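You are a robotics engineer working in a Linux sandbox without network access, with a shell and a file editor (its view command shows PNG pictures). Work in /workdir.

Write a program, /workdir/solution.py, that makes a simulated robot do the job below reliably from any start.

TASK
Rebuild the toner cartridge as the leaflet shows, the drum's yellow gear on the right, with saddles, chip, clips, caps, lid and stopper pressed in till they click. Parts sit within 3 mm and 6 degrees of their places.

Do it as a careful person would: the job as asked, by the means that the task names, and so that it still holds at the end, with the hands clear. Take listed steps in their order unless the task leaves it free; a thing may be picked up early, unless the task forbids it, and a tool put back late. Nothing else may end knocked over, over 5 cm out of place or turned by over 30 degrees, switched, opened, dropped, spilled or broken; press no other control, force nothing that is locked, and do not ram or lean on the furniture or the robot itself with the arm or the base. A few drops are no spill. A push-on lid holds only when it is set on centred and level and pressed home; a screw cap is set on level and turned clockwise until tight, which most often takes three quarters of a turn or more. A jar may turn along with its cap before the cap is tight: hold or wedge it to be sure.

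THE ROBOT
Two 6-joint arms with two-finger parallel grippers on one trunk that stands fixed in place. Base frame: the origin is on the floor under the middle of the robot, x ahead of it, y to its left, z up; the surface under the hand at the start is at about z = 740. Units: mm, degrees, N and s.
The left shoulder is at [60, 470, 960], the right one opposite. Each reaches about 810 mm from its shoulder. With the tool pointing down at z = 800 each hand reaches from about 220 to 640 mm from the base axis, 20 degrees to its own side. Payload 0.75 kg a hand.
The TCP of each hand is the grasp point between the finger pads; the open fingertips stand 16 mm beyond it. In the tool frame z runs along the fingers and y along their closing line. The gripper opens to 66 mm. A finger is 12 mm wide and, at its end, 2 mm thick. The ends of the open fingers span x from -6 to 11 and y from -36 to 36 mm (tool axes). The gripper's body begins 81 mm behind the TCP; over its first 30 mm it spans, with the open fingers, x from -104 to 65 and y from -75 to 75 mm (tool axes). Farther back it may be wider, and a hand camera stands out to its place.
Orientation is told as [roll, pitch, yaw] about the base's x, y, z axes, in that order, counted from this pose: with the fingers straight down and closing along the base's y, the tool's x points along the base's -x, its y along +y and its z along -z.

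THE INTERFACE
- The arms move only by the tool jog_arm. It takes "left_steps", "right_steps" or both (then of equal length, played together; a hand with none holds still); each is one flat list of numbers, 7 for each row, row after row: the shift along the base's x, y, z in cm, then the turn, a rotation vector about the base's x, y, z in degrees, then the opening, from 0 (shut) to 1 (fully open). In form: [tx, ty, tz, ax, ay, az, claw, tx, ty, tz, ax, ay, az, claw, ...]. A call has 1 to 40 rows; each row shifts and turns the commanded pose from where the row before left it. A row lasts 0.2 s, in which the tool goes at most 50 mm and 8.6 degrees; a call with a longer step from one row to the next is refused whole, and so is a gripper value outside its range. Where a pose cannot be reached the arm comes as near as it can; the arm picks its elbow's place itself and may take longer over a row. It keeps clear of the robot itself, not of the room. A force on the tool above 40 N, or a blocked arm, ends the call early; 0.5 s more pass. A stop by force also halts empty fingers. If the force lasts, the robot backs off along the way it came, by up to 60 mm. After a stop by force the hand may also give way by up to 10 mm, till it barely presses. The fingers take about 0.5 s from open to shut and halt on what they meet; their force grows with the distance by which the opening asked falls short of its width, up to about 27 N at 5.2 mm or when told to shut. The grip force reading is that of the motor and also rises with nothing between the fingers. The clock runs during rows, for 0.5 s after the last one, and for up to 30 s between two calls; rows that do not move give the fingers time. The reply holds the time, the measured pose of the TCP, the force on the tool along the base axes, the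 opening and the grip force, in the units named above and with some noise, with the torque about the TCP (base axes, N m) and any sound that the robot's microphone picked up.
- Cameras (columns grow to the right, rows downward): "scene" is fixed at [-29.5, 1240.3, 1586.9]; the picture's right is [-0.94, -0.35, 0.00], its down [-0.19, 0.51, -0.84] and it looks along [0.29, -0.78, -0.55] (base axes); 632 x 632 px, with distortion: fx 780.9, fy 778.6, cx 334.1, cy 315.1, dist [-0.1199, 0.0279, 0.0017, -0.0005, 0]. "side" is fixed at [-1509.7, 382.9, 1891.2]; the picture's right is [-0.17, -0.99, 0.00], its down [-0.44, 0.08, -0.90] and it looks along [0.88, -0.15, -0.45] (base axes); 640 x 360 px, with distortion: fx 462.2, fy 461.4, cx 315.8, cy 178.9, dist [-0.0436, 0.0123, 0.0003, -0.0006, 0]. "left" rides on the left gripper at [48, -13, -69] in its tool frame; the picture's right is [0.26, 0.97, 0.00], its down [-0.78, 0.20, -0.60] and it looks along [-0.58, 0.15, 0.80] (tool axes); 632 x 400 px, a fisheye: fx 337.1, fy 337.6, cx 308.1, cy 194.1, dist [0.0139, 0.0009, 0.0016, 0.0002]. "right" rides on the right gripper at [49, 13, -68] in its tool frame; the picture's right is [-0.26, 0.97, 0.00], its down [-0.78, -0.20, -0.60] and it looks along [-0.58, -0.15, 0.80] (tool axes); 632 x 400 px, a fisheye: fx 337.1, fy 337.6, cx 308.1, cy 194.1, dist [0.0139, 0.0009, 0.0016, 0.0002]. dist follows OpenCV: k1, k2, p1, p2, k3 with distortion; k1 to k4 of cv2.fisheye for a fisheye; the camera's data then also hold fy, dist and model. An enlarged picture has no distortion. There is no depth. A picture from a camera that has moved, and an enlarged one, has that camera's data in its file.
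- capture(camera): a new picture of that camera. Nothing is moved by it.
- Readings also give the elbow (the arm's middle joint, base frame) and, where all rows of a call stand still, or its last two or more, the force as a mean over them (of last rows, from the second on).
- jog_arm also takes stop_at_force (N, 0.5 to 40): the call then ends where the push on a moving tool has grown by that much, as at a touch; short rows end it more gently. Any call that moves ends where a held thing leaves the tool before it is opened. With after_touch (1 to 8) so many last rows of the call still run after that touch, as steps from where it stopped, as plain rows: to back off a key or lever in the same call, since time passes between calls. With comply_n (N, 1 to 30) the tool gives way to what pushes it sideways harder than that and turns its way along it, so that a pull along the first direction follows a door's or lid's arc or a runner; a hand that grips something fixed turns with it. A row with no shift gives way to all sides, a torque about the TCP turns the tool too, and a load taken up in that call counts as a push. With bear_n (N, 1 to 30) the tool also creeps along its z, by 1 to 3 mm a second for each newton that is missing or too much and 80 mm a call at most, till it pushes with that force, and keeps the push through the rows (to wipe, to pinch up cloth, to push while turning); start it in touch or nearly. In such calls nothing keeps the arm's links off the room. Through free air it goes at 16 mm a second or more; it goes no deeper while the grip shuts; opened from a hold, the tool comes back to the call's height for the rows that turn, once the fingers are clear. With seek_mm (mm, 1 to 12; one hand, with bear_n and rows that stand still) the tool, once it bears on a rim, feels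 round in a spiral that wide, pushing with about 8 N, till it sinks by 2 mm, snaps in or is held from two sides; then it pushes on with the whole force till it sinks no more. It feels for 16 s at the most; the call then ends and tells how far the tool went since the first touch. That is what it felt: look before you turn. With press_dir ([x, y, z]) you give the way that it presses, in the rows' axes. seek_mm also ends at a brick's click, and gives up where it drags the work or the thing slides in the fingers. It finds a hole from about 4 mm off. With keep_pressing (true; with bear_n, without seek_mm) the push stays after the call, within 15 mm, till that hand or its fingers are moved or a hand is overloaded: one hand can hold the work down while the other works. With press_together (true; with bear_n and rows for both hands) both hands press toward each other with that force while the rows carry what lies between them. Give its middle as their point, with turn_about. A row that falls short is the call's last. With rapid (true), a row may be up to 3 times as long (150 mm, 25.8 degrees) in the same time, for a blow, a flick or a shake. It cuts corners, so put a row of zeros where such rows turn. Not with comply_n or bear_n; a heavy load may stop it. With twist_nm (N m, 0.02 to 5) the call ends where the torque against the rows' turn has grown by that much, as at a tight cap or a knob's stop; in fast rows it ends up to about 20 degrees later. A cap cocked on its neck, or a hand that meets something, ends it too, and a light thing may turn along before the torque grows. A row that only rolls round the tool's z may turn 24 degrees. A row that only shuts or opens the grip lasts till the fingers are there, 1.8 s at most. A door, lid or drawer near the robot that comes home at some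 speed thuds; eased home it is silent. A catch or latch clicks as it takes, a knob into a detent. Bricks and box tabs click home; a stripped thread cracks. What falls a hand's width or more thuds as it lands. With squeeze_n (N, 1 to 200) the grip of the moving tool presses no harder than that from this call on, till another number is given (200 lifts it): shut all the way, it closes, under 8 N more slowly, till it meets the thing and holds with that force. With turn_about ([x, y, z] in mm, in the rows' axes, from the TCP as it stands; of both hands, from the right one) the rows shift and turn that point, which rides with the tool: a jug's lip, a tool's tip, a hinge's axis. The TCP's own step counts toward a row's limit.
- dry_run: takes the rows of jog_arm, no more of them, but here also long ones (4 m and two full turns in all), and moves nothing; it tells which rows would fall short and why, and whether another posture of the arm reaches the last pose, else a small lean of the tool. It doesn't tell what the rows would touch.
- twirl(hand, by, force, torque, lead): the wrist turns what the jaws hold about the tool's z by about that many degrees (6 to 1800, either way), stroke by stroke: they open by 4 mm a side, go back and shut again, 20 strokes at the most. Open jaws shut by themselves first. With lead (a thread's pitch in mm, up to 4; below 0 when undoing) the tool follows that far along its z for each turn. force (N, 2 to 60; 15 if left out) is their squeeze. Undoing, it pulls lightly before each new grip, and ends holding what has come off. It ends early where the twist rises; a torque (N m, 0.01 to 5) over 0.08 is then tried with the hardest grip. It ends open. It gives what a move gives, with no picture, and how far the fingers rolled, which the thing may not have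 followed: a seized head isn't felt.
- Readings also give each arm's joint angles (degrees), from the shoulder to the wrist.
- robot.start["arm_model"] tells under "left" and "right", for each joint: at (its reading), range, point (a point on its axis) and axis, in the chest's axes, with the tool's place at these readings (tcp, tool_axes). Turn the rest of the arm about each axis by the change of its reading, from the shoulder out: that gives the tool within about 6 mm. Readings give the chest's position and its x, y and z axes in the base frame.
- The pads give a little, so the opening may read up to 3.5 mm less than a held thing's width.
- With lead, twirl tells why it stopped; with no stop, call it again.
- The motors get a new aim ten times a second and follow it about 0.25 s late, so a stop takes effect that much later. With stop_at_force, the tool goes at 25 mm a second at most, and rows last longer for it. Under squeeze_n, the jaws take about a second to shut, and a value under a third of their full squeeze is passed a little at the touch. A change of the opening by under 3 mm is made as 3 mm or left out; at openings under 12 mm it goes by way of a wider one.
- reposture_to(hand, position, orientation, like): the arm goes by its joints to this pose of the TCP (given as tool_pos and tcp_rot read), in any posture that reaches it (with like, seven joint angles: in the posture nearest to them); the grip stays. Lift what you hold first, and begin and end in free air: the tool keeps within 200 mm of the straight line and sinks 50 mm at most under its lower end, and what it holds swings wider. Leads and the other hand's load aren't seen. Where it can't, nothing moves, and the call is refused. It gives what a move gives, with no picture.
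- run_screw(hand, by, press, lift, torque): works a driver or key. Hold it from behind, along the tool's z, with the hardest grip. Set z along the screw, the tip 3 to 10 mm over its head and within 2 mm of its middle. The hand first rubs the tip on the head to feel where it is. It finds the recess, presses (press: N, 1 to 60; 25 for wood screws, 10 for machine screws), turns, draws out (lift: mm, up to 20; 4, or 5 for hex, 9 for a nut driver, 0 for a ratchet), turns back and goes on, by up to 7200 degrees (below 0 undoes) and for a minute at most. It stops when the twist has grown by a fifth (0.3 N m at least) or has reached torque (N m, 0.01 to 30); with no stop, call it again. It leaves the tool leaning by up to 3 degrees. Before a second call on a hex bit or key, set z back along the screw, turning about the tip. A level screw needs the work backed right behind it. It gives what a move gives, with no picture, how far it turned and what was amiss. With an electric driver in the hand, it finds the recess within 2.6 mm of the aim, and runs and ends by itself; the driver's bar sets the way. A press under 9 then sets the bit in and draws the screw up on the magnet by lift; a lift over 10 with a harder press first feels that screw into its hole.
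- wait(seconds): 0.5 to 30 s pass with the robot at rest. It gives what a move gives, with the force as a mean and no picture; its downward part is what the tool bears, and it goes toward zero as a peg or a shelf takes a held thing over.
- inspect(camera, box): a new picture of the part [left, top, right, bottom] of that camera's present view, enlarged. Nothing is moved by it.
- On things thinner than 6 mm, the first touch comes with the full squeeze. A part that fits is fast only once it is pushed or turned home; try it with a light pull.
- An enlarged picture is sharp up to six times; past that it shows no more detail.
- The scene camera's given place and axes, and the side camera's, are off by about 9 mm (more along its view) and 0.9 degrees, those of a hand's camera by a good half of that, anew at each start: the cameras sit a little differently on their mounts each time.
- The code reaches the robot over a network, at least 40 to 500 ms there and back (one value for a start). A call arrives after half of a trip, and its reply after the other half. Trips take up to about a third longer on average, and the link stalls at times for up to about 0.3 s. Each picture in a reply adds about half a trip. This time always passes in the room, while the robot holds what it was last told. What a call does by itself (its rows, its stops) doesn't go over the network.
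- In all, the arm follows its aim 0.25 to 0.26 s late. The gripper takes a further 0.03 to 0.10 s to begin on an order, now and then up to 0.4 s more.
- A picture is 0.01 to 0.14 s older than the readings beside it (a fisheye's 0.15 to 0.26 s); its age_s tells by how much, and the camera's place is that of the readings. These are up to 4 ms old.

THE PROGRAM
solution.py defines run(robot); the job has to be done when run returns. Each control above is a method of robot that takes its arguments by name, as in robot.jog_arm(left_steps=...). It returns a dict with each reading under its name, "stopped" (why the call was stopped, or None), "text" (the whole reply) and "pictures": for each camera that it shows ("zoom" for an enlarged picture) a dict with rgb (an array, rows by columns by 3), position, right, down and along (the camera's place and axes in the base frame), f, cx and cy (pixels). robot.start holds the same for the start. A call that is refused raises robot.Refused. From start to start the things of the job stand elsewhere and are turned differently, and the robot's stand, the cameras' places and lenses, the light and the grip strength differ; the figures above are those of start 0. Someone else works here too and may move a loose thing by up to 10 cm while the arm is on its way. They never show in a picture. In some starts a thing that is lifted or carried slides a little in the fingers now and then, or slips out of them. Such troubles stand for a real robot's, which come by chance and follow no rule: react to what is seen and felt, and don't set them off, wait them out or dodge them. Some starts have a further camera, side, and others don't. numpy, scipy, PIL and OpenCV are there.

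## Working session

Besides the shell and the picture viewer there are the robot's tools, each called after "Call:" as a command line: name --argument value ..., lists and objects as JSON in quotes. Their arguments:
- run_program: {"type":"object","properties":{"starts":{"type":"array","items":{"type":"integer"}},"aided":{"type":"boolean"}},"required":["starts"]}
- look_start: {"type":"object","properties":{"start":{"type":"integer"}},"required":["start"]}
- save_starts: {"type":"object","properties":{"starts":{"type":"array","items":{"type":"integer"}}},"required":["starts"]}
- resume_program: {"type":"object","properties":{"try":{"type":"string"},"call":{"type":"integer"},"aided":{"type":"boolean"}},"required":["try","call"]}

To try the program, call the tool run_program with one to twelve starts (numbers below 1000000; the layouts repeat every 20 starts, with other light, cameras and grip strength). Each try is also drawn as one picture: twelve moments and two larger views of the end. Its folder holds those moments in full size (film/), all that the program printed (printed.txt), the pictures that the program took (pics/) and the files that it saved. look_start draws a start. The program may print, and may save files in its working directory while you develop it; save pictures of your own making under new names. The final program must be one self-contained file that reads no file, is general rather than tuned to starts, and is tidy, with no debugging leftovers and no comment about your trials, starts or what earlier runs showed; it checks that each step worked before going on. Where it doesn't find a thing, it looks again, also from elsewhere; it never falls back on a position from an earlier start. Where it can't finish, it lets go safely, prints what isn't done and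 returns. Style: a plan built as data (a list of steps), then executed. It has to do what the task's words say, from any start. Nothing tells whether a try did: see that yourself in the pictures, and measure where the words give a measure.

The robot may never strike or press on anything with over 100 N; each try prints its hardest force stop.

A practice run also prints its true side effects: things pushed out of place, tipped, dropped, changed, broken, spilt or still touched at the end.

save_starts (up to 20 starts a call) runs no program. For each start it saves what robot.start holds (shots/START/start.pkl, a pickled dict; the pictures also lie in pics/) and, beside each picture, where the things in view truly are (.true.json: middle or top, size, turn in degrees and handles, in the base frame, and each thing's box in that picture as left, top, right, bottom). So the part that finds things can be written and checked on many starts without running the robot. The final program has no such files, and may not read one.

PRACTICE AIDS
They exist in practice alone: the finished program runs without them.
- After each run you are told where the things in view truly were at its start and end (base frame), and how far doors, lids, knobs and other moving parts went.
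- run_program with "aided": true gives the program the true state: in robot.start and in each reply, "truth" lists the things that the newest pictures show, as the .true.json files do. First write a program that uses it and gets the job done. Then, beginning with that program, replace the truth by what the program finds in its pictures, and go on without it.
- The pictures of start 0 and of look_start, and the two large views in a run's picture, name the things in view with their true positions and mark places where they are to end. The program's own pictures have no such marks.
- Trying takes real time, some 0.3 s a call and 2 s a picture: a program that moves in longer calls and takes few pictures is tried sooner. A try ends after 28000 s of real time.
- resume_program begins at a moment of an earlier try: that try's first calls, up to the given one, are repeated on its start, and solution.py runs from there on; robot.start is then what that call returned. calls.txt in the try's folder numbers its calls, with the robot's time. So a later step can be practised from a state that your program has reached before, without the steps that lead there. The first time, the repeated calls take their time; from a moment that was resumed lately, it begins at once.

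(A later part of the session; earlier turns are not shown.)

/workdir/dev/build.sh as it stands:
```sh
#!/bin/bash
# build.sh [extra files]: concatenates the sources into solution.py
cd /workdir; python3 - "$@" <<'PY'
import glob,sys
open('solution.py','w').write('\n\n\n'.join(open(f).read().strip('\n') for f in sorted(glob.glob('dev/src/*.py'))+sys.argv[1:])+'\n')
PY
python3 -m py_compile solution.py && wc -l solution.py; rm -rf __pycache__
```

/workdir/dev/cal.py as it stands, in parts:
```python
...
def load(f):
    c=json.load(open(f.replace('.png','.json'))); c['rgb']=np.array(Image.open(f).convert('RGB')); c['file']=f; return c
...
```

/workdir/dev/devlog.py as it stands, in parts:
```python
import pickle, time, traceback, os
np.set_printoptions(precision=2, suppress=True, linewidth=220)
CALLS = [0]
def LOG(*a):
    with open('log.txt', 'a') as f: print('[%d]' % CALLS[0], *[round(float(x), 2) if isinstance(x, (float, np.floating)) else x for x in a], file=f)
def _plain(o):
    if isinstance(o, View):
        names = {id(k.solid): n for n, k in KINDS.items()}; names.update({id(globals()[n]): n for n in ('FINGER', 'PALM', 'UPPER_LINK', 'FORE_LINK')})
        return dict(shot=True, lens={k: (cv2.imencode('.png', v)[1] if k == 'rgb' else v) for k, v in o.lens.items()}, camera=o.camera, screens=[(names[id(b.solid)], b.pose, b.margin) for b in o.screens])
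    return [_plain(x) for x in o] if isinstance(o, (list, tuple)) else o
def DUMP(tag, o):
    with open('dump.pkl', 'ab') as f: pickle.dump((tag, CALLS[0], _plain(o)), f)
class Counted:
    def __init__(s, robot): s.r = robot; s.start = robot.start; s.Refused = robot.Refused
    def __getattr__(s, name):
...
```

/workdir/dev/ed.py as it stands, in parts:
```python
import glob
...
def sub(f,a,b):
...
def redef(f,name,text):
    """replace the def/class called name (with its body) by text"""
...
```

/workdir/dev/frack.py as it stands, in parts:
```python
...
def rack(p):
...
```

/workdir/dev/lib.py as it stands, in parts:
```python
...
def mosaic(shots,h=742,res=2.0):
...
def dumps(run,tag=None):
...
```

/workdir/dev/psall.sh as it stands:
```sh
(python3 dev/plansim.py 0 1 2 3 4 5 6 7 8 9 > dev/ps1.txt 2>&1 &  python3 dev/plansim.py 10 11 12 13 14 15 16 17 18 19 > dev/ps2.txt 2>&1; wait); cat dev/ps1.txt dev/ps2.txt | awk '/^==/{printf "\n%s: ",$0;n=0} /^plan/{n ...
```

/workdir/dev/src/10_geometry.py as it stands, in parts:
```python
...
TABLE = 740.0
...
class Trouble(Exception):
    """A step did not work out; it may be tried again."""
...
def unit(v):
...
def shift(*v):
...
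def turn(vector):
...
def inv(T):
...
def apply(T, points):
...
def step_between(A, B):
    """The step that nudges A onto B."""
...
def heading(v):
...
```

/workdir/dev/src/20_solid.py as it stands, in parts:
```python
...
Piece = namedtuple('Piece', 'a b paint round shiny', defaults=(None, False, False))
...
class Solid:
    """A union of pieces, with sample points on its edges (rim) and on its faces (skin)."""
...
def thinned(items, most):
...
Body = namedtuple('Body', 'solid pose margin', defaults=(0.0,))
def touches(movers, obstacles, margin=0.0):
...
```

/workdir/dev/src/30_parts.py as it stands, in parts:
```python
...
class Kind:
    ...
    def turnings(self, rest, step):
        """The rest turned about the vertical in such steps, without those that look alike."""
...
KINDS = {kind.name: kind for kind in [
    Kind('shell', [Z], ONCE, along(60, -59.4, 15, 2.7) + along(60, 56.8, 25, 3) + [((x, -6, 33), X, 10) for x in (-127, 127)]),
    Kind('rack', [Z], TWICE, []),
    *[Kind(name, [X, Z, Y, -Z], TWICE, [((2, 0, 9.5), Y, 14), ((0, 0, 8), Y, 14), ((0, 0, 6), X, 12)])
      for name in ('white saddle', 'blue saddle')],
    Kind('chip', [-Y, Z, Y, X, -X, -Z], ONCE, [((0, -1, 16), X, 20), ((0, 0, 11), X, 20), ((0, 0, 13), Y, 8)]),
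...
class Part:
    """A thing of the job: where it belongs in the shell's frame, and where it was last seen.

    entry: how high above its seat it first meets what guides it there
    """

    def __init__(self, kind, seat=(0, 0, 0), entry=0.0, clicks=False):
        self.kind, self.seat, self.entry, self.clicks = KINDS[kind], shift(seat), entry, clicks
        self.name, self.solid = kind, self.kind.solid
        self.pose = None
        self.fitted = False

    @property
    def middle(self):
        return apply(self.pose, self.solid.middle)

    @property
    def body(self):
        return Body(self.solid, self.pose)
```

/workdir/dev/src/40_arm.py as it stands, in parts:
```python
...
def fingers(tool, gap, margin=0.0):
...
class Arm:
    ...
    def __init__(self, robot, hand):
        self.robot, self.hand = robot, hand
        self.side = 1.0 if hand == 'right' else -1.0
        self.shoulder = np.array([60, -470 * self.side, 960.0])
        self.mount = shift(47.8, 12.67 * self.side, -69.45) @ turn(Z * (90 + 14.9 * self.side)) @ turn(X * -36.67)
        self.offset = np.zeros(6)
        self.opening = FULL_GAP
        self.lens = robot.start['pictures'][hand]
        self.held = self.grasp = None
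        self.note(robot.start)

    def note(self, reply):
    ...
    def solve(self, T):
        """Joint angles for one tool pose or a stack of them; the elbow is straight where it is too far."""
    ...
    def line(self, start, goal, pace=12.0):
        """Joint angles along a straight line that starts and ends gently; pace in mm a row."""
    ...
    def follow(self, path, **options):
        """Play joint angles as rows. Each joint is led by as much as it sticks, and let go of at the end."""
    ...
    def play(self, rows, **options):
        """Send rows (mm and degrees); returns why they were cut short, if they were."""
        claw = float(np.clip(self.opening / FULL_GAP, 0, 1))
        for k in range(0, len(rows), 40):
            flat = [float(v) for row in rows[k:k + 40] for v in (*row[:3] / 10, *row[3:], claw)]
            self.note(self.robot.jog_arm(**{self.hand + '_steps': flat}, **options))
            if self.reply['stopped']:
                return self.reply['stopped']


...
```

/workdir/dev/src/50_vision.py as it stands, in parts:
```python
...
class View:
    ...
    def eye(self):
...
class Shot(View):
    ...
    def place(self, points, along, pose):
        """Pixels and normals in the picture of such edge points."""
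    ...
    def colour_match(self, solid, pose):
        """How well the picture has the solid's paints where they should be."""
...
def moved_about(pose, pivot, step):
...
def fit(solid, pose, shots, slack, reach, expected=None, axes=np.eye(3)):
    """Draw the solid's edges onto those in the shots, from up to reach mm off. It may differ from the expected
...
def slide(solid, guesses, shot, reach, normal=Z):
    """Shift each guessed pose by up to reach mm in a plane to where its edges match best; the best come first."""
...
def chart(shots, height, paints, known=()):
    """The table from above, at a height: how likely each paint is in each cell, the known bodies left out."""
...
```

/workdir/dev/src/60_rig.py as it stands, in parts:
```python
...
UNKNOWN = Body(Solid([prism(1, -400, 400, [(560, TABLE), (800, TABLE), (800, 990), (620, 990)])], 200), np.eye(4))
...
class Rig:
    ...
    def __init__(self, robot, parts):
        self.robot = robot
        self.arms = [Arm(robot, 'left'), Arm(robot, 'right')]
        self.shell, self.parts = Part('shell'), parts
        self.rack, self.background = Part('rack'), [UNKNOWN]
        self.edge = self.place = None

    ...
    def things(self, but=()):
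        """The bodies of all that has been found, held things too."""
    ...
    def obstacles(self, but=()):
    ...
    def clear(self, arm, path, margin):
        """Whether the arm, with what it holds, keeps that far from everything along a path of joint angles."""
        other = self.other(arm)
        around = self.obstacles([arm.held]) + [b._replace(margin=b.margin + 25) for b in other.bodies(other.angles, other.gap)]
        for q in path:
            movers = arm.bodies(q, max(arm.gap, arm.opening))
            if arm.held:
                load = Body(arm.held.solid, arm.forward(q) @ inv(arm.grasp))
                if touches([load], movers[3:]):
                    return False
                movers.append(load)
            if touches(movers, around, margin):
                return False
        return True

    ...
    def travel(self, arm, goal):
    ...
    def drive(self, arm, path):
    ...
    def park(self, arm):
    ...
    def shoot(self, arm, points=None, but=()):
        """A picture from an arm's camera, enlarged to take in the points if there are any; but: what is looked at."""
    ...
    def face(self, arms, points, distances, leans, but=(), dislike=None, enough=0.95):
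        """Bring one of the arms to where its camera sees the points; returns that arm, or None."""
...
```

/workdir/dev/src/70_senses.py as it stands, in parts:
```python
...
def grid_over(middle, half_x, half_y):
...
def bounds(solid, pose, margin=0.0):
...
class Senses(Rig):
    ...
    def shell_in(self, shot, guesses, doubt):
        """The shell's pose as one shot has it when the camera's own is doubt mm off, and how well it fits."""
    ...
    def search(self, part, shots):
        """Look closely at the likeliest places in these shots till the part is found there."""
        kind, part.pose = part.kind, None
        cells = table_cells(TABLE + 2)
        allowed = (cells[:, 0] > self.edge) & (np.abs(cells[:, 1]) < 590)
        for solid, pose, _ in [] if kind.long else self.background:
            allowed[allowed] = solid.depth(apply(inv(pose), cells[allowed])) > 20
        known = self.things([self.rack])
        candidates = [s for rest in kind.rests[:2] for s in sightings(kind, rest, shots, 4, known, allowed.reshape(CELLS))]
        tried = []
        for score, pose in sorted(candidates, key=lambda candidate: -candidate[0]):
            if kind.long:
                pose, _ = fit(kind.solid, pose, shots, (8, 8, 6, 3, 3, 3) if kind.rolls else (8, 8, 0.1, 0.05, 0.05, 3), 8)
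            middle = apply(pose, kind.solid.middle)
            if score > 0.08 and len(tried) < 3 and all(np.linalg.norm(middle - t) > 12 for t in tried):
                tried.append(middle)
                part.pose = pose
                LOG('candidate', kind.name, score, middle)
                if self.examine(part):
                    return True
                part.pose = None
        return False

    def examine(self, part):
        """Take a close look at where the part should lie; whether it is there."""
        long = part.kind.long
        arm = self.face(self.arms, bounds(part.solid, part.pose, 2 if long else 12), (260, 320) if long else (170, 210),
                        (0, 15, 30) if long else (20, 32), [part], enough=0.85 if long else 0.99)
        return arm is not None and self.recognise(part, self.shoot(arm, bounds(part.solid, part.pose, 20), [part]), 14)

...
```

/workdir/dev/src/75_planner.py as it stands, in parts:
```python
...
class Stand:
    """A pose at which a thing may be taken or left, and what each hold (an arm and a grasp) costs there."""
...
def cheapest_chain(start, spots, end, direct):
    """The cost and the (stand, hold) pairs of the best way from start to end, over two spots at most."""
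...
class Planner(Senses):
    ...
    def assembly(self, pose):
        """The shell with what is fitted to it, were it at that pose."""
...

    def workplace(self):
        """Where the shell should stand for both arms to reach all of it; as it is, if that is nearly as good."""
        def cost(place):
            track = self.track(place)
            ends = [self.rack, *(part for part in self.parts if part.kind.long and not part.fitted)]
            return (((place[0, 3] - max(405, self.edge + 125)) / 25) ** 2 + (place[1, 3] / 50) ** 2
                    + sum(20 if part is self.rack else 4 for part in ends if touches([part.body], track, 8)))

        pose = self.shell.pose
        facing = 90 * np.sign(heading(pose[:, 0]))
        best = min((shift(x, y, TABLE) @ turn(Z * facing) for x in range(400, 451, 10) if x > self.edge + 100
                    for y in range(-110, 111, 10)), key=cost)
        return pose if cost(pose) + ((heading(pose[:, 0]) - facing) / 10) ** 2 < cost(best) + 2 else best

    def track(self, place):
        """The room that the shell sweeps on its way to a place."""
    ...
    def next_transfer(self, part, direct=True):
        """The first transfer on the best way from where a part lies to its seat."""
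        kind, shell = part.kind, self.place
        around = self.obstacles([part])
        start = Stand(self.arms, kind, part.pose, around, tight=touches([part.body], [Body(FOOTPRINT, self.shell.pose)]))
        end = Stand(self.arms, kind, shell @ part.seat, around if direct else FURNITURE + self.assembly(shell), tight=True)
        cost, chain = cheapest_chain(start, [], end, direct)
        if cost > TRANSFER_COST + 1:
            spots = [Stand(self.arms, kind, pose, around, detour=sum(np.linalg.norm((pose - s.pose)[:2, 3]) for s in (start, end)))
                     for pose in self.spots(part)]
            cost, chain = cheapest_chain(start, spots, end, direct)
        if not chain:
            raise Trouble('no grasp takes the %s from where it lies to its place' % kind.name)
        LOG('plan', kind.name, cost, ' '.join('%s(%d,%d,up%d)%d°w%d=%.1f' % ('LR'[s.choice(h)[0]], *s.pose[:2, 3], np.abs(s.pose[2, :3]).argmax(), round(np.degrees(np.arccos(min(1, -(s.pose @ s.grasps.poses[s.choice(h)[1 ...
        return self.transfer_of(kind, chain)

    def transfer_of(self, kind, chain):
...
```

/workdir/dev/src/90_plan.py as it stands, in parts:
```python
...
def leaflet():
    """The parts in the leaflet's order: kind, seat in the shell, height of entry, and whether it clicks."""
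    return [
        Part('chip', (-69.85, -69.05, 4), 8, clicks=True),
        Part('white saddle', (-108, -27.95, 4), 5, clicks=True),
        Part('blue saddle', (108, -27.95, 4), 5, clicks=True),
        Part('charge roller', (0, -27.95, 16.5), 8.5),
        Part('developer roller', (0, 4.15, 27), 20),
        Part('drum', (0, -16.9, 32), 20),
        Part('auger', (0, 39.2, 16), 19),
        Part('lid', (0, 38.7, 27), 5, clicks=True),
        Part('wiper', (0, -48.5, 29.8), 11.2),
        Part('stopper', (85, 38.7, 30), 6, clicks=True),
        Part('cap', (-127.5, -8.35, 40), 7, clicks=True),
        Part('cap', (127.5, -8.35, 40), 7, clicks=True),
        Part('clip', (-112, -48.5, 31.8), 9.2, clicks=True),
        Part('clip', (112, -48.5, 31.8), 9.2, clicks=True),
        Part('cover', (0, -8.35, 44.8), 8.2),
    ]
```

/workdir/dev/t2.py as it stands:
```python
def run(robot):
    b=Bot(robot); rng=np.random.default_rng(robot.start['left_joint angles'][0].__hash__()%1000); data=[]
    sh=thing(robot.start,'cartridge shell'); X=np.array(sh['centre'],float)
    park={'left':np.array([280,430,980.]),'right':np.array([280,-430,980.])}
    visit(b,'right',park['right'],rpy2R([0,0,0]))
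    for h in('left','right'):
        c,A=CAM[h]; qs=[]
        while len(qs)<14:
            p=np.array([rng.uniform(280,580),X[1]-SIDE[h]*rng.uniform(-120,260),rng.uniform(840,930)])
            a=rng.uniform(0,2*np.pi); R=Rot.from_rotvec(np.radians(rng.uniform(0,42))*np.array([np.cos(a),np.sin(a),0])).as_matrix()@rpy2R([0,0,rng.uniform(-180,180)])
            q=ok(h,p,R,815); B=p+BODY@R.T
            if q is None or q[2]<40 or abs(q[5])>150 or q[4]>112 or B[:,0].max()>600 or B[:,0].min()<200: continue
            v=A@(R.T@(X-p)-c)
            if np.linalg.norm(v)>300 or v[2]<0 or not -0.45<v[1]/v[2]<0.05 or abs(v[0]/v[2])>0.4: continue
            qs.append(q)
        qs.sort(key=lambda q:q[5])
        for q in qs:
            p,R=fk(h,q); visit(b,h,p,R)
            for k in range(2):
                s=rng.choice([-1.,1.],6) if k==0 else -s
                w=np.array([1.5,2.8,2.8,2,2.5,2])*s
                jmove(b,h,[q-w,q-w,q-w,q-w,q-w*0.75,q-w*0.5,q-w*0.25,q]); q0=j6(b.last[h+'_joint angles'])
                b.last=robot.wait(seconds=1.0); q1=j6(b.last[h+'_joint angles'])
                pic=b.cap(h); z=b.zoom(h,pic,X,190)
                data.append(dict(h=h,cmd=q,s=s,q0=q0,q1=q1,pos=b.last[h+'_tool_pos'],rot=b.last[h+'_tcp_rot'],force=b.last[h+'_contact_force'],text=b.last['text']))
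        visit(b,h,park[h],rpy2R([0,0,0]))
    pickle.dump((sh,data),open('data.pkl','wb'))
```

```bash
cd /workdir; export OMP_NUM_THREADS=1 OPENBLAS_NUM_THREADS=1; cat > dev/src/80_hands.py <<'E'
# ---------------------------------------------------------------- taking, leaving and fitting

STILL = [np.zeros(6)]
TIP = np.array([[3, 0, 14.0]])


class Hands(Planner):
    """The rig, able to move things."""

    def grip(self, arm, opening):
        arm.opening = opening
        arm.play(STILL * 3)

    def room(self, part, tool, width):
        """How wide the fingers may open round a part there."""
        around = self.obstacles([part])
        return width + next((play for play in (10, 7, 5) if not touches(fingers(tool, width + play), around, 1)), 3.5)

    def move(self, arm, goal, pace=8.0):
        self.drive(arm, arm.line(arm.tool, goal, pace))

    def settle(self, arm, goal, points, within):
        """Correct the arm till the points, which ride with the tool, are about where the goal has them."""
        log = []
        for _ in range(8):
            miss = np.linalg.norm((apply(goal, points) - apply(arm.tool, points)) * (1, 1, 0.5), axis=1).max()
            log.append(round(float(miss), 1))
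            if miss < within:
                break
            self.drive(arm, [arm.solve(goal)])
        LOG('    settle', log, step_between(arm.tool, goal))

    def feel(self, arm, goal, force):
        """Go to the goal slowly, but stop at a touch; returns how far short of it the fingertips are."""
        way = unit(goal[:3, 3] - arm.tool[:3, 3])
        stopped = arm.follow(arm.line(arm.tool, goal, 4), stop_at_force=force)
        short = (apply(goal, TIP) - apply(arm.tool, TIP))[0]
        LOG('    feel', stopped, short, SAID(arm.reply))
        return short @ way

    def take(self, part, transfer):
        """Close the hand on a part, after a last look at it from just above."""
        arm, grasp, planned = transfer.arm, transfer.grasp, part.pose
        self.park(self.other(arm))
        arm.opening = self.room(part, planned @ grasp, transfer.width)
        self.travel(arm, planned @ grasp @ shift(-Z * BACK))
        if not self.recognise(part, self.shoot(arm, bounds(part.solid, planned, 12)), 6, anyhow=False):
            raise Trouble('the %s is not where it was' % part.name)
        goal = part.pose @ grasp
        LOG('  take', part.name, arm.hand, arm.opening, step_between(planned @ grasp, goal))
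        self.move(arm, goal @ shift(-Z * 20))
        self.settle(arm, goal @ shift(-Z * 20), TIP, 1.2)
        if self.feel(arm, goal, 12) > 3:
            self.move(arm, goal @ shift(-Z * BACK))
            raise Trouble('the fingers met something beside the %s' % part.name)
        self.settle(arm, goal, TIP, 1.0)
        self.grip(arm, 0)
        LOG('    gripped', arm.gap, transfer.width, step_between(goal, arm.tool))
        if not transfer.width - 3.5 < arm.gap < transfer.width + 2:
            self.release(arm, part, transfer.width)
            raise Trouble('the fingers missed the %s' % part.name)
        arm.held, arm.grasp = part, grasp

    def release(self, arm, part, width):
        self.things()
        arm.held = None
        self.grip(arm, self.room(part, arm.tool, width))
        self.move(arm, arm.tool @ shift(-Z * 15), 4)
        self.move(arm, arm.tool @ shift(Z * (15 - BACK)))

    def lift(self, arm):
        self.move(arm, shift(Z * LIFT) @ arm.tool, 6)
        self.things()
        part = arm.held
        self.find_in_hand(arm, [self.shoot(arm, bounds(part.solid, part.pose, 8))])

    def find_in_hand(self, arm, shots):
        """See how the held part sits between the fingers."""
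        part, tool = arm.held, arm.tool
        expected = tool @ inv(arm.grasp)
        pose, found = fit(part.solid, expected, shots, (2.5, 0.7, 1.5, 1.5, 4, 1.5), 3, axes=tool[:3, :3])
        LOG('    in hand', part.name, found, step_between(inv(tool) @ expected @ shift(part.solid.middle), inv(tool) @ pose @ shift(part.solid.middle)), arm.gap)
        DUMP('hand', [(part.name, shot, expected, pose) for shot in shots])
        if found < 0.35:
            raise Trouble('the %s cannot be made out in the hand' % part.name)
        arm.grasp = inv(pose) @ tool

    def put_down(self, part, transfer):
        arm = transfer.arm
        self.travel(arm, shift(Z * LIFT) @ transfer.end @ arm.grasp)
        self.things()
        self.find_in_hand(arm, [self.shoot(arm, bounds(part.solid, part.pose, 8))])
        goal = transfer.end @ arm.grasp
        self.move(arm, shift(Z * 8) @ goal)
        self.settle(arm, shift(Z * 8) @ goal, apply(inv(arm.grasp), bounds(part.solid, np.eye(4))), 2.0)
        self.feel(arm, shift(-Z * 1.0) @ goal, 6)
        self.release(arm, part, transfer.width)
        part.pose = shift(*(part.middle - apply(transfer.end, part.solid.middle))[:2], 0) @ transfer.end

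    def shell_seen(self, shot):
        """The shell's pose as a shot has it."""
        pose, found = fit(self.shell.solid, self.shell.pose, [shot], (4, 4, 0.7, 0.2, 0.2, 1), 3)
        LOG('    shell', found, step_between(self.shell.pose, pose))
        DUMP('shell', ('shell', shot, self.shell.pose, pose))
        if found < 0.3:
            raise Trouble('the shell is not where it was')
        return pose

    def watch(self, part, eyes):
        """Shots of a part at the shell from these arms, and the shell's pose as the first has it and the rest are set to."""
        self.things()
        shots = [self.shoot(eye, bounds(part.solid, part.pose, 10 if part.kind.long else 28)) for eye in eyes]
        seen = [self.shell_seen(shot) for shot in shots]
        for shot, pose in zip(shots, seen):
            shot.camera = seen[0] @ inv(pose) @ shot.camera
        return shots, seen[0]

    def observer(self, arm, part):
        """Bring the other arm's camera to watch the part; a list of that arm, if it can."""
        self.things()
        own = unit(part.middle - (arm.tool @ arm.mount)[:3, 3])

        def alike(other, poses):
            return 2 * (unit(part.middle - (poses @ other.mount)[:, :3, 3]) @ own) ** 2

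        ends = part.solid.skin[np.abs(part.solid.skin[:, 0]) > 85] if part.kind.long else part.solid.skin
        top = apply(part.pose, thinned(ends, 24))
        other = self.face([self.other(arm)], top, (260, 320) if part.kind.long else (170, 230), (15, 30, 45), [part], alike, 0.8)
        return [other] if other else []

    def insert(self, part, transfer):
        """Bring the held part to its seat, press it home if it is one that clicks, and let go."""
        arm, seat = transfer.arm, inv(self.place) @ transfer.end
        shell, eyes = self.shell.pose, [arm]
        ends = np.array([part.solid.middle + X * k * (part.solid.high[0] if part.kind.long else 0) for k in (-1, 1)])

        def above(height):
            return shift(Z * (height - part.drop)) @ shell @ seat @ arm.grasp

        self.travel(arm, above(LIFT))
        for height in (part.entry + 8, part.entry + 2.5, part.entry + 2.5):
            shots, shell = self.watch(part, eyes)
            self.find_in_hand(arm, shots)
            miss = apply(arm.tool @ inv(arm.grasp), ends) - apply(shell @ seat, ends)
            LOG('  over seat', miss.ravel())
            if len(eyes) > 1 and np.abs(miss[:, :2]).max() < 0.5 and miss[:, 2].max() + part.drop < part.entry + 4:
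                break
            self.move(arm, above(height), 6)
            self.settle(arm, above(height), apply(inv(arm.grasp), ends), 1.5 if height > part.entry + 5 else 0.5)
            if height > part.entry + 5:
                eyes += self.observer(arm, part)
        self.feel(arm, above(part.drop - 0.5), 8)
        LOG('  down', (apply(arm.tool @ inv(arm.grasp), ends) - apply(shell @ seat, ends)).ravel())
        if part.clicks:
            self.press(arm)
            LOG('  pressed', (apply(arm.tool @ inv(arm.grasp), ends) - apply(shell @ seat, ends)).ravel())
        self.release(arm, part, transfer.width)
        shots, shell = self.watch(part, eyes)
        pose, found = fit(part.solid, shell @ seat @ shift(-Z * part.drop), shots, (2, 2, 2, 3, 3, 3), 3)
        LOG('  seated', found, step_between(shell @ seat @ shift(-Z * part.drop), pose))
        DUMP('seated', [(part.name, shot, shell @ seat @ shift(-Z * part.drop), pose) for shot in shots])
        part.fitted = True

    def press(self, arm):
        """Push down ever harder till there is a click; whether there was."""
        for force in (8, 14, 20):
            if 'click' in arm.reply['text']:
                break
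            stopped = arm.play(STILL * 8, bear_n=force, press_dir=[0, 0, -1])
            LOG('    press', force, stopped, arm.reply[arm.hand + '_contact_force'], SAID(arm.reply))
        return 'click' in arm.reply['text']

    def carry(self, part, direct=True):
        """Make the next transfer of a part on its way to its seat."""
        transfer = self.next_transfer(part, direct)
        self.take(part, transfer)
        self.lift(transfer.arm)
        (self.insert if transfer.final else self.put_down)(part, transfer)

    def position_shell(self):
        """Slide the shell to where both arms reach it, after clearing its way."""
        shell, self.place = self.shell, self.workplace()
        LOG('workplace', shell.pose[:3, 3], self.place[:3, 3])
        if self.place is shell.pose:
            return
        for part in self.parts:
            if not part.fitted and touches([part.body], self.track(self.place), 10):
                self.carry(part, direct=False)
        around = self.obstacles([shell, *(part for part in self.parts if part.fitted)])
        start, end = (Stand(self.arms, shell.kind, pose, around + self.assembly(pose)[1:]) for pose in (shell.pose, self.place))
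        _, chain = cheapest_chain(start, [], end, True)
        if not chain:
            raise Trouble('no grasp slides the shell')
        transfer = self.transfer_of(shell.kind, chain)
        self.take(shell, transfer)
        self.move(transfer.arm, self.place @ transfer.grasp, 6)
        self.release(transfer.arm, shell, transfer.width)
        self.find_shell()
        self.place = shell.pose
E
python3 - <<'E'
exec(open('/workdir/dev/ed.py').read())
sub('30',"    entry: how high above its seat it first meets what guides it there\n","    entry: how high above its seat it first meets what guides it there\n    drop: how high above its seat it is let go, since the fingers have no room lower down\n")
sub('30',"entry=0.0, clicks=False):\n        self.kind, self.seat, self.entry, self.clicks = KINDS[kind], shift(seat), entry, clicks","entry=0.0, clicks=False, drop=0.0):\n        self.kind, self.seat, self.entry, self.clicks, self.drop = KINDS[kind], shift(seat), entry, clicks, drop")
sub('90',"32), 20)","32), 20, drop=5)")
sub('90',"16), 19)","16), 19, drop=6)")
sub('75',"shell @ part.seat,","shift(Z * part.drop) @ shell @ part.seat,")
sub('70',"                pose, _ = fit(kind.solid, pose, shots, (8, 8, 6, 3, 3, 3) if kind.rolls else (8, 8, 0.1, 0.05, 0.05, 3), 8)\n","                pose = self.laid(kind, pose, shots)\n")
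redef('70','recognise','''
    def recognise(self, part, shot, reach, anyhow=True):
        """Fit the part to a shot as it lay or, if it may lie anyhow, in the way of lying that fits best."""
        kind, solid = part.kind, part.solid
        turned = [moved_about(part.pose, part.middle, np.r_[0, 0, 0, 0, 0, a]) for a in (0, -3, 3, 180, 177, 183)]
        groups = [turned[:3], turned[3:]] if kind.long else [turned[:1]] + [
            [shift(*part.middle[:2], 0) @ pose for pose in kind.turnings(rest, 140 / solid.radius)] for rest in kind.rests]
        slack = (5, 5, 0.4, 0.15, 0.15, 3 if kind.long else 8)
        results = [fit(solid, part.pose, [shot], slack, 3)]
        for guesses in groups if anyhow else groups[:1]:
            results += [fit(solid, pose, [shot], slack, 4 if kind.long else 2)
                        for pose in slide(solid, guesses, shot, reach)[:1 if kind.long else 4]]
        found, colour, pose = max(((found, shot.colour_match(solid, pose), pose) for pose, found in results),
                                  key=lambda result: result[0] + 0.6 * result[1])
        LOG('  recognise', kind.name, found, colour, apply(pose, solid.middle), pose[2, :3], round(heading(pose[:, 0])), np.sort([r[1] for r in results])[::-1][:6])
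        DUMP('recognise', (kind.name, shot, part.pose, pose))
        if found > (0.45 if kind.long else 0.6) and colour > 0.15:
            part.pose = pose
            return True
        return False

    def laid(self, kind, pose, shots):
        """Fit a long part to wide shots. A roller lies on the rack or on the table, or leans from one to the other."""
        if kind.rolls:
            pose, _ = fit(kind.solid, pose, shots, (8, 8, 6, 3, 3, 3), 8)
            over = (np.abs(apply(inv(self.rack.pose) @ pose, np.outer(np.linspace(-110, 110, 11), X))[:, :2]) < (87, 106)).all(1)
            if over.any() and over.sum() < 6:
                return pose
            pose = shift(*pose[:2, 3], 0) @ turn(Z * heading(pose[:, 0])) @ kind.rests[int(over.any())]
        return fit(kind.solid, pose, shots, (8, 8, 0.1, 0.05, 0.05, 3), 8)[0]

    def find_shell(self):
        """Take a close look at the shell where it should stand."""
        shell = self.shell
        shell.pose = shift(*shell.pose[:2, 3], TABLE) @ turn(Z * heading(shell.pose[:, 0]))
        arm = self.face(self.arms, apply(shell.pose, grid_over(Z * 25, 120, 55)), (260, 320), (0, 15), [shell])
        pose, found = self.shell_in(self.shoot(arm, bounds(shell.solid, shell.pose, 20)), [shell.pose], 10)
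        LOG('find shell', found, step_between(shell.pose, pose))
        if found < 0.45:
            raise Trouble('the shell is not where it was')
        shell.pose = shift(*pose[:2, 3], TABLE) @ turn(Z * heading(pose[:, 0]))
''')
sub('40',"            self.note(self.robot.jog_arm(**{self.hand + '_steps': flat}, **options))\n","            self.note(self.robot.jog_arm(**{self.hand + '_steps': flat}, **options))\n            self.twin.note(self.reply)\n")
sub('40',"self.held = self.grasp = None","self.twin = self.held = self.grasp = None")
sub('60',"        self.shell, self.parts","        self.arms[0].twin, self.arms[1].twin = self.arms[::-1]\n        self.shell, self.parts")
redef('60','other','')
import re,glob
for f in glob.glob('dev/src/*.py'):
    s=open(f).read(); open(f,'w').write(s.replace('self.other(arm)','arm.twin'))
E
cat >> dev/devlog.py <<'E'
def SAID(reply): return [l for l in reply['text'].split('\n') if not l.startswith(('left', 'right', 'time_s', 'chest', 'head'))]
import io, zlib, base64
def _statics():
    d = {('kind', n): k for n, k in KINDS.items()}; d.update({('solid', n): k.solid for n, k in KINDS.items()}); d['unknown'] = UNKNOWN.solid
    return d
def SAVE(rig, step):
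    ids = {id(v): k for k, v in _statics().items()}; ids[id(rig.robot)] = 'robot'
    class P(pickle.Pickler):
        def persistent_id(s, o):
            if id(o) in ids: return ids[id(o)]
            if isinstance(o, Solid): return ('pieces', [tuple(p) for p in o.pieces])
            if isinstance(o, np.ndarray) and o.ndim == 3 and o.dtype == 'u1': return ('zeros', o.shape)
    plain = dict(rig={k: v for k, v in vars(rig).items() if k not in ('arms', 'parts', 'shell', 'rack', 'background')}, background=[tuple(b) for b in rig.background],
                 arms=[{k: v for k, v in vars(a).items() if k not in ('twin', 'held', 'reply')} for a in rig.arms], parts=[(p.pose, p.fitted) for p in [rig.shell, rig.rack, *rig.parts]], step=step, calls=CALLS[0])
    b = io.BytesIO(); P(b).dump(plain); open('state%04d.pkl' % CALLS[0], 'wb').write(b.getvalue()); LOG('STATE', step)
def RESTORE(cls, robot, blob):
    class U(pickle.Unpickler):
        def persistent_load(s, k):
            if k == 'robot': return robot
            if k[0] == 'pieces': return Solid([Piece(*p) for p in k[1]], 200)
            if k[0] == 'zeros': return np.zeros(k[1], 'u1')
            return _statics()[k]
    s = U(io.BytesIO(blob)).load(); start = robot.start
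    robot.start = dict(pictures=dict(left=None, right=None), **{h + k: v for h in ('left', 'right') for k, v in (('_tcp_rot', [0, 0, 0]), ('_tool_pos', [300, 0, 900]), ('_finger_gap', 66))})
    rig = cls(robot, leaflet()); vars(rig).update(s['rig']); rig.background = [Body(*b) for b in s['background']]
    for a, v in zip(rig.arms, s['arms']): vars(a).update(v)
    for p, (pose, fitted) in zip([rig.shell, rig.rack, *rig.parts], s['parts']): p.pose, p.fitted = pose, fitted
    CALLS[0] = s['calls']; return rig, s['step']
E
cat > dev/t8.py <<'E'
def run(robot):
    t = time.process_time(); robot = Counted(robot)
    r, first = RESTORE(Hands, robot, zlib.decompress(base64.b85decode(BLOB))) if BLOB else (Hands(robot, leaflet()), 0)
    def fit_part(p):
        while not p.fitted: r.carry(p); r.place = r.shell.pose
    steps = [r.calibrate, r.survey, r.position_shell] + [lambda p=p: fit_part(p) for p in r.parts]
    try:
        for k in range(first, min(len(steps), LAST + 1)):
            steps[k](); SAVE(r, k + 1)
        for a in r.arms: r.park(a)
    except Exception: LOG(traceback.format_exc()[-700:]); print(traceback.format_exc()[-300:])
    LOG('cpu', time.process_time() - t)
E
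cat > dev/mk.sh <<'E'
#!/bin/bash
# mk.sh LAST [run step]: dev build that ends after step LAST, resumed from the state saved in that run before that step
cd /workdir; python3 - "$@" <<'PY'
import sys,glob,zlib,base64,re
a=sys.argv[1:]; blob=b''
if len(a)>1:
    d=glob.glob('runs/%s*'%a[1])[0]; c=int(re.search(r'\[(\d+)\] STATE %s\n'%a[2],open(d+'/log.txt').read()).group(1)); print('resume',d,'call',c)
    blob=base64.b85encode(zlib.compress(open(d+'/state%04d.pkl'%c,'rb').read()))
open('dev/blob.py','w').write('LAST = %s\nBLOB = %r\n'%(a[0],blob))
PY
dev/build.sh dev/devlog.py dev/blob.py ${MAIN:-dev/t8.py}
E
chmod +x dev/mk.sh; bash dev/psall.sh | grep -v "transfers 2. time"; dev/mk.sh 5
```

```text
== 5 256.0 [473.35 -23.02 740. ] [400. -10. 740.]: [aside 2 drag 0.0] transfers 19 time 12
2 plan auger 2.31 L(489,174,up2)31°w10=0.7 L(459,-90,up2)30°w10=1.6
3 plan cover 5.54 R(693,-427,up2)23°w48=3.3 R(411,0,up2)23°w48=2.2
15 plan wiper 2.16 R(405,-197,up2)0°w1=0.1 R(306,-255,up2)0°w1=0.3 R(306,-255,up2)7°w1=0.3 R(351,19,up2)7°w1=0.1
1557 solution.py
```

Call:
run_program --starts '[16,22,34]'

```text
start 16: the program ran to its end; ended at 594 s after 140 calls; force stops 0; side effects: none; picture: runs/022_start16/film.png
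truly, at the start (base frame, mm): cartridge shell middle [452.0, 20.0, 763.0], turned -91.0 degrees; charge roller middle [311.0, 276.0, 762.0], turned -71.0 degrees; toner auger middle [360.0, 292.0, 763.0], turned -71.0 degrees; developer roller middle [409.0, 309.0, 763.0], turned -71.0 degrees; imaging drum middle [459.0, 326.0, 768.0], turned -71.0 degrees; drum wiper middle [341.0, -397.0, 746.0], turned 29.0 degrees; drum cover middle [503.0, -320.0, 745.0], turned -90.0 degrees; white roller saddle middle [307.0, 114.0, 746.0], turned 85.0 degrees; wiper clip middle [423.0, -208.0, 746.0], turned 97.0 degrees; bearing cap middle [318.0, -42.0, 746.0], turned 168.0 degrees; blue roller saddle middle [332.0, 46.0, 746.0], turned -117.0 degrees; wiper clip middle [345.0, -162.0, 746.0], turned 109.0 degrees; bearing cap middle [258.0, -93.0, 750.0], turned -28.0 degrees; counter chip middle [262.0, -16.0, 744.0], turned 178.0 degrees; hopper lid middle [574.0, -284.0, 750.0], turned 87.0 degrees; hopper stopper middle [335.0, -242.0, 750.0], turned -112.0 degrees
truly, at the end (base frame, mm): cartridge shell middle [452.0, 20.0, 763.0], turned -91.0 degrees; charge roller middle [311.0, 276.0, 762.0], turned -71.0 degrees; toner auger middle [360.0, 292.0, 763.0], turned -71.0 degrees; developer roller middle [409.0, 309.0, 763.0], turned -71.0 degrees; imaging drum middle [459.0, 326.0, 768.0], turned -71.0 degrees; drum wiper middle [341.0, -397.0, 746.0], turned 29.0 degrees; drum cover middle [503.0, -320.0, 745.0], turned -90.0 degrees; white roller saddle middle [307.0, 114.0, 746.0], turned 85.0 degrees; wiper clip middle [423.0, -208.0, 746.0], turned 97.0 degrees; bearing cap middle [318.0, -42.0, 746.0], turned 168.0 degrees; blue roller saddle middle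 [332.0, 46.0, 746.0], turned -117.0 degrees; wiper clip middle [345.0, -162.0, 746.0], turned 109.0 degrees; bearing cap middle [258.0, -93.0, 750.0], turned -28.0 degrees; counter chip middle [262.0, -16.0, 744.0], turned 178.0 degrees; hopper lid middle [574.0, -284.0, 750.0], turned 87.0 degrees; hopper stopper middle [335.0, -242.0, 750.0], turned -112.0 degrees
^^^^
  File "solution.py", line 192, in touches
    centre = apply(mover.pose, mover.solid.middle)
  File "solution.py", line 41, in apply
    return np.asarray(points, float) @ T[:3, :3].T + T[:3, 3]
                                       ~^^^^^^^^
TypeError: 'NoneType' object is not subscriptable

start 22: the program ran to its end; ended at 159 s after 49 calls; force stops 0; side effects: none; picture: runs/022_start22/film.png
truly, at the start (base frame, mm): cartridge shell middle [539.0, -137.0, 763.0], turned -107.0 degrees; charge roller middle [437.0, 168.0, 762.0], turned -83.0 degrees; toner auger middle [489.0, 174.0, 763.0], turned -83.0 degrees; developer roller middle [540.0, 180.0, 763.0], turned -83.0 degrees; imaging drum middle [635.0, 256.0, 752.0], turned -58.0 degrees; drum wiper middle [327.0, -387.0, 746.0], turned 87.0 degrees; drum cover middle [659.0, -421.0, 745.0], turned 28.0 degrees; white roller saddle middle [331.0, 6.0, 746.0], turned 166.0 degrees; wiper clip middle [352.0, -107.0, 746.0], turned 167.0 degrees; bearing cap middle [311.0, -93.0, 746.0], turned -7.0 degrees; blue roller saddle middle [401.0, -32.0, 747.0], turned -80.0 degrees; wiper clip middle [392.0, -230.0, 746.0], turned 140.0 degrees; bearing cap middle [340.0, -163.0, 746.0], turned -7.0 degrees; counter chip middle [395.0, -87.0, 744.0], turned 68.0 degrees; hopper lid middle [446.0, -470.0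, 750.0], turned -83.0 degrees; hopper stopper middle [379.0, -360.0, 750.0], turned -96.0 degrees
truly, at the end (base frame, mm): cartridge shell middle [539.0, -137.0, 763.0], turned -107.0 degrees; charge roller middle [437.0, 168.0, 762.0], turned -83.0 degrees; toner auger middle [489.0, 174.0, 763.0], turned -83.0 degrees; developer roller middle [540.0, 180.0, 763.0], turned -83.0 degrees; imaging drum middle [635.0, 256.0, 752.0], turned -58.0 degrees; drum wiper middle [327.0, -387.0, 746.0], turned 87.0 degrees; drum cover middle [659.0, -421.0, 745.0], turned 28.0 degrees; white roller saddle middle [331.0, 6.0, 746.0], turned 166.0 degrees; wiper clip middle [352.0, -107.0, 746.0], turned 167.0 degrees; bearing cap middle [311.0, -93.0, 746.0], turned -7.0 degrees; blue roller saddle middle [401.0, -32.0, 747.0], turned -80.0 degrees; wiper clip middle [392.0, -230.0, 746.0], turned 140.0 degrees; bearing cap middle [340.0, -163.0, 746.0], turned -7.0 degrees; counter chip middle [395.0, -87.0, 744.0], turned 68.0 degrees; hopper lid middle [446.0, -470.0, 750.0], turned -83.0 degrees; hopper stopper middle [379.0, -360.0, 750.0], turned -96.0 degrees
Traceback (most recent call last):
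  File "solution.py", line 1554, in run
    steps[k](); SAVE(r, k + 1)
    ~~~~~~~~^^
  File "solution.py", line 980, in calibrate
    raise Trouble('the %s camera cannot make out the shell' % arm.hand)
<run_path>.Trouble: the left camera cannot make out the shell

start 34: the program ran to its end; ended at 291 s after 63 calls; force stops 0; side effects: none; picture: runs/022_start34/film.png
truly, at the start (base frame, mm): cartridge shell middle [559.0, 19.0, 763.0], turned -70.0 degrees; charge roller middle [493.0, 311.0, 762.0], turned -74.0 degrees; toner auger middle [543.0, 325.0, 763.0], turned -74.0 degrees; developer roller middle [593.0, 339.0, 763.0], turned -74.0 degrees; imaging drum middle [643.0, 353.0, 768.0], turned -74.0 degrees; drum wiper middle [425.0, -326.0, 746.0], turned -88.0 degrees; drum cover middle [629.0, -349.0, 745.0], turned -97.0 degrees; white roller saddle middle [421.0, 148.0, 747.0], turned -99.0 degrees; wiper clip middle [409.0, 19.0, 746.0], turned -57.0 degrees; bearing cap middle [345.0, 23.0, 746.0], turned 125.0 degrees; blue roller saddle middle [390.0, 105.0, 746.0], turned -43.0 degrees; wiper clip middle [400.0, -145.0, 746.0], turned 7.0 degrees; bearing cap middle [333.0, -159.0, 746.0], turned 111.0 degrees; counter chip middle [402.0, -25.0, 751.0], turned -77.0 degrees; hopper lid middle [508.0, -358.0, 750.0], turned 76.0 degrees; hopper stopper middle [357.0, -290.0, 750.0], turned 24.0 degrees
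truly, at the end (base frame, mm): cartridge shell middle [512.0, -7.0, 763.0], turned -69.0 degrees; charge roller middle [493.0, 311.0, 762.0], turned -74.0 degrees; toner auger middle [543.0, 325.0, 763.0], turned -74.0 degrees; developer roller middle [593.0, 339.0, 763.0], turned -74.0 degrees; imaging drum middle [643.0, 353.0, 768.0], turned -74.0 degrees; drum wiper middle [425.0, -326.0, 746.0], turned -88.0 degrees; drum cover middle [629.0, -349.0, 745.0], turned -97.0 degrees; white roller saddle middle [421.0, 148.0, 747.0], turned -99.0 degrees; wiper clip middle [409.0, 19.0, 746.0], turned -57.0 degrees; bearing cap middle [345.0, 23.0, 746.0], turned 125.0 degrees; blue roller saddle middle [390.0, 105.0, 746.0], turned -43.0 degrees; wiper clip middle [400.0, -145.0, 746.0], turned 7.0 degrees; bearing cap middle [333.0, -159.0, 746.0], turned 111.0 degrees; counter chip middle [402.0, -25.0, 751.0], turned -77.0 degrees; hopper lid middle [508.0, -358.0, 750.0], turned 76.0 degrees; hopper stopper middle [357.0, -290.0, 750.0], turned 24.0 degrees
Traceback (most recent call last):
  File "solution.py", line 1554, in run
    steps[k](); SAVE(r, k + 1)
    ~~~~~~~~^^
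  File "solution.py", line 980, in calibrate
    raise Trouble('the %s camera cannot make out the shell' % arm.hand)
<run_path>.Trouble: the left camera cannot make out the shell
```

```bash
cd /workdir; for s in 22 34; do grep -E "calib|mount" runs/022_start$s/log.txt | cut -c1-150; echo; done; grep -vE "calib|solved|mount" runs/022_start16/log.txt | cut -c1-170 | head -50
```

```text
[3] mount left 1.0 [ 1.04 -2.5  -3.29]
[5] mount right 0.96 [3.64 0.48 0.62]
[23] calib left 0.18 [ 47.84  52.61  36.9   16.39  46.   140.15] [  12.44   13.97    4.25    1.2    -0.26 -172.85]
[25] calib left 0.18 [ 48.15  54.08  33.94  14.38  48.22 142.53] [  13.75   22.48    0.88   -4.3    -5.31 -174.75]
[27] calib left 0.18 [ 48.26  54.17  34.26  14.38  47.8  142.53] [12.44 -3.62 -7.06 -1.61  2.98  6.18]
[29] calib left 0.17 [ 48.26  54.17  33.4   14.14  48.46 142.81] [ 6.63 13.49 11.55  0.02 -2.55 -2.73]
[31] calib left 0.18 [ 48.25  54.13  34.28  14.25  47.8  142.37] [13.8   2.19  2.29  1.34 -0.18  7.24]
[33] calib left 0.18 [ 48.26  54.26  32.62  14.17  48.73 142.96] [ 20.15   9.4   18.18   1.87  -4.92 176.53]
[35] calib left 0.18 [ 48.24  54.36  33.27  14.4   48.57 142.68] [ 8.65  5.99 -1.08 -0.05 -3.79 -2.68]
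[37] calib left 0.18 [ 48.25  54.56  33.3   13.97  48.87 142.59] [ 10.76  -1.74 -11.78   1.08   1.07   6.23]
[39] calib left 0.18 [ 48.25  54.27  34.18  14.2   47.8  142.61] [ 23.64  -6.21   9.02  -1.15   0.4  176.54]
[41] calib left 0.18 [ 48.25  53.94  33.47  14.45  48.53 142.54] [ 6.47  1.81 -6.14  3.45 -0.09 -2.97]
[43] calib left 0.18 [ 48.25  53.94  33.62  14.25  48.61 142.56] [13.17  4.5  -2.93 -2.55  0.48  5.92]
[45] calib left 0.19 [ 48.26  53.92  33.24  13.93  48.45 142.8 ] [ 7.84  4.4   3.22 -0.21 -2.92 -2.18]
[47] calib left 0.2 [ 48.23  54.57  33.75  14.51  48.05 142.58] [  17.99    9.59    3.64   -1.21   -0.5  -177.09]
[49] calib left 0.2 [ 48.24  54.55  33.12  14.27  48.4  142.62] [ 19.51  10.07  17.69   1.26  -5.21 177.57]
  File "solution.py", line 980, in calibrate

[3] mount left 0.98 [ 4.44  1.08 -2.25]
[6] mount right 0.99 [-0.41 -2.1  -1.9 ]
[24] calib left 0.63 [39.93 35.73 59.9  14.07 59.97 90.98] [ -2.49  -1.32  -5.38   3.61  -1.34 179.77]
[27] calib left 0.57 [  37.83   35.74   60.37   -4.26   53.25 -145.72] [ 1.73  0.31  1.17  0.85  0.07 -0.21]
[30] calib left 0.65 [ 68.23  34.79  98.95 -99.95  53.34 -81.72] [-3.46  4.61 -6.97  0.84  0.45  0.14]
[33] calib left 0.2 [ 17.15  30.91 109.81 107.39  52.95   3.8 ] [-18.19 -13.63   2.74  -0.16   1.16  -1.64]
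[36] calib left 0.23 [ 54.55  23.04  99.85 -49.59  17.93 146.12] [ -9.61 -12.69  -2.06  -1.43   2.93   0.72]
[39] calib left 0.23 [ 69.35  60.02  40.98 -57.68  91.44 -33.74] [ -7.67 -13.47  -9.3   -0.8   -1.22  -0.02]
[42] calib left 0.19 [ 62.72  49.07  48.46 -34.01  64.66 133.32] [-6.9  13.24 14.4  -0.   -0.04  0.85]
[45] calib left 0.2 [ 34.1   18.2  106.    61.47  25.26   3.26] [-10.64 -14.27  -3.84  -2.26   3.27   0.61]
[48] calib left 0.23 [  56.83   23.54  105.88  -92.44   19.45 -151.49] [-11.2  -12.56  -0.94  -1.04   1.13   0.66]
[51] calib left 0.21 [  56.31   26.04  120.28 -134.05   46.42  -27.88] [-14.5  -11.8    0.82   0.62   1.39   2.1 ]
[54] calib left 0.18 [ 35.13  18.93 119.5  133.76  26.99 -32.26] [ -8.39 -16.95  -4.65  -1.27  -0.18   0.76]
[57] calib left 0.19 [  31.33   30.32   76.28    9.41   41.27 -136.06] [-21.6   10.97   0.39   1.46  -1.46   0.97]
[60] calib left 0.25 [33.07 49.58 33.75 23.88 83.52 58.56] [-14.06 -12.52  -4.    -0.66   2.66   1.13]
[63] calib left 0.19 [  71.4    61.59   42.92  -69.76   77.3  -128.83] [-4.74 11.27 13.34 -0.43  0.09  0.83]
  File "solution.py", line 980, in calibrate

[66] STATE 1
[105] edge 335.0 rack [388.63 291.04 749.95] 0.3
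[105] candidate cover 0.95 [ 498.74 -323.21  744.76]
[107]   recognise cover 0.83 0.99 [ 497.31 -322.14  744.34] [ 0. -0.  1.] -90 [0.83 0.82 0.82]
[107] candidate wiper 0.6 [ 336.36 -400.26  745.86]
[109]   recognise wiper 0.73 0.75 [ 336.44 -399.34  745.6 ] [-0. -0.  1.] 29 [0.73 0.72 0.32]
[109] candidate lid 0.74 [ 569.94 -286.84  750.48]
[111]   recognise lid 0.84 0.84 [ 568.48 -286.7   750.04] [-0.  0.  1.] 87 [0.84 0.84 0.56]
[111] candidate auger 0.77 [356.94 292.88 762.52]
[113]   recognise auger 0.57 0.67 [358.71 287.48 762.45] [-0.  0.  1.] -71 [0.57 0.57 0.52]
[113] candidate drum 0.76 [456.61 324.83 767.98]
[115]   recognise drum 0.85 0.85 [455.98 323.4  767.64] [-0.  0.  1.] -71 [0.85 0.85 0.81]
[115] candidate developer roller 0.73 [407.08 307.67 762.98]
[117]   recognise developer roller 0.82 0.85 [406.54 306.98 762.85] [0. 0. 1.] 109 [0.82 0.82 0.81]
[117] candidate charge roller 0.45 [661.42 -20.21 746.  ]
[117] candidate charge roller 0.4 [ 784.26 -582.53  746.  ]
[120]   recognise charge roller 0.16 0.43 [ 783.94 -582.86  746.01] [ 0. -0.  1.] 77 [0.16 0.15 0.15]
[120] candidate charge roller 0.4 [664.84  39.82 746.  ]
[120] background {-230: 670, -170: 650, -110: 650, -50: 650, 10: 650, 70: 630, 130: 630, 190: 630}
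[120] candidate chip 0.29 [ 415.   -212.5   744.08]
[122]   recognise chip 0.21 0.4 [ 418.21 -216.15  744.07] [-0. -1. -0.] -38 [0.39 0.38 0.34 0.31 0.31 0.31]
[122] candidate chip 0.29 [ 345.   -165.    744.08]
[124]   recognise chip 0.24 0.39 [ 343.65 -160.28  744.07] [-0. -1.  0.] -176 [0.42 0.4  0.37 0.32 0.32 0.32]
[124] candidate chip 0.19 [ 425. -215.  751.]
[126]   recognise chip 0.23 0.37 [ 423.01 -206.49  744.06] [-0. -1. -0.] 168 [0.32 0.31 0.3  0.29 0.28 0.25]
[126] candidate white saddle 0.33 [ 805.  -547.5  747.5]
[126] candidate white saddle 0.23 [ 805.  -562.5  746. ]
[126] candidate white saddle 0.2 [ 805.  -532.5  746. ]
[126] candidate blue saddle 0.54 [337.5  45.  746. ]
[128]   recognise blue saddle 0.99 1.0 [327.8   43.55 745.92] [ 1. -0. -0.] -16 [0.99 0.98 0.63 0.6  0.53 0.48]
[128] candidate stopper 0.86 [ 337.5  -250.    750.45]
[130]   recognise stopper 0.88 1.0 [ 331.03 -244.68  750.57] [-0.  0.  1.] 8 [0.88 0.88 0.38 0.38 0.37 0.36]
[130] candidate cap 0.3 [ 805.   -542.5   750.45]
[130] candidate cap 0.28 [337.5  -40.   750.45]
[132]   recognise cap 0.55 0.62 [322.33 -46.57 747.59] [ 0.8  0.  -0.6] -12 [0.55 0.52 0.51 0.41 0.4  0.37]
[132] candidate cap 0.17 [337.5 -67.5 746. ]
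[134]   recognise cap 0.45 0.36 [323.71 -53.77 745.96] [1. 0. 0.] 160 [0.45 0.45 0.45 0.28 0.21 0.2 ]
[134] candidate cap 0.3 [ 805.   -542.5   750.45]
[134] candidate cap 0.28 [337.5  -40.   750.45]
[136]   recognise cap 0.66 0.62 [325.29 -47.97 745.91] [1. 0. 0.] 166 [0.66 0.66 0.65 0.59 0.45 0.42]
[136] candidate clip 0.67 [ 420.  -212.5  746.5]
[138]   recognise clip 0.9 0.99 [ 419.   -210.24  746.64] [-0.  0.  1.] 1 [0.9  0.9  0.9  0.87 0.33 0.32]
[138] candidate clip 0.65 [ 342.5 -167.5  746.5]
[140]   recognise clip 0.9 0.99 [ 340.63 -165.11  746.65] [0. 0. 1.] 107 [0.9  0.9  0.89 0.87 0.35 0.31]
[140] STATE 2
[140] f part is self.rack else 4 for part in ends if touches([part.body], track, 8)))
      ~~~^^^^^^^^^^^^^^^^^^^^^^^^^^^^^^^^^^^^^^^^^^^^^^^^^^^^^^^^^^^^^^^^^^^^^^^^^^^^^^^^^^^
  File "solution.py", line 1217, in <genexpr>
    + sum(20 if part is self.rack else 4 for part in ends if touches([part.body], track, 8)))
                                                             ~~~~~~~^^^^^^^^^^^^^^^^^^^^^^^
```

```bash
cd /workdir; export OMP_NUM_THREADS=1 OPENBLAS_NUM_THREADS=1; ls runs/022_start22/pics | grep png | tr '\n' ' '; python3 - <<'E'
exec(open('/workdir/dev/lib.py').read())
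sh=next(dumps('022_start16','survey'))[2]
m=mosaic(sh,res=2.0)
v=chart(sh,TABLE,['table','shade','floor'])
c=(np.dstack([v['floor'],v['table'],v['shade']])[::-1,::-1]*255).astype('u1'); c=cv2.resize(c,(700,350))
P=sorted(glob.glob('runs/022_start22/pics/*.png'))
ims=[cv2.resize(np.array(Image.open(p).convert('RGB')),(350,230)) for p in P[4:16]]
Image.fromarray(np.concatenate([np.concatenate([m,c],1)]+[np.concatenate(ims[k:k+4],1) for k in (0,4,8)],0)).save('dev/m.png')
E
```

```text
000_left.png 000_right.png 000_scene.png 000_side.png 005_zoom.png 008_zoom.png 012_left.png 015_left.png 024_right.png 029_right.png 038_zoom.png 040_zoom.png 043_zoom.png 045_zoom.png 047_zoom.png 050_zoom.png 052_zoom.png 054_zoom.png 057_zoom.png 059_zoom.png 061_zoom.png 064_zoom.png 066_zoom.png 068_zoom.png 
```

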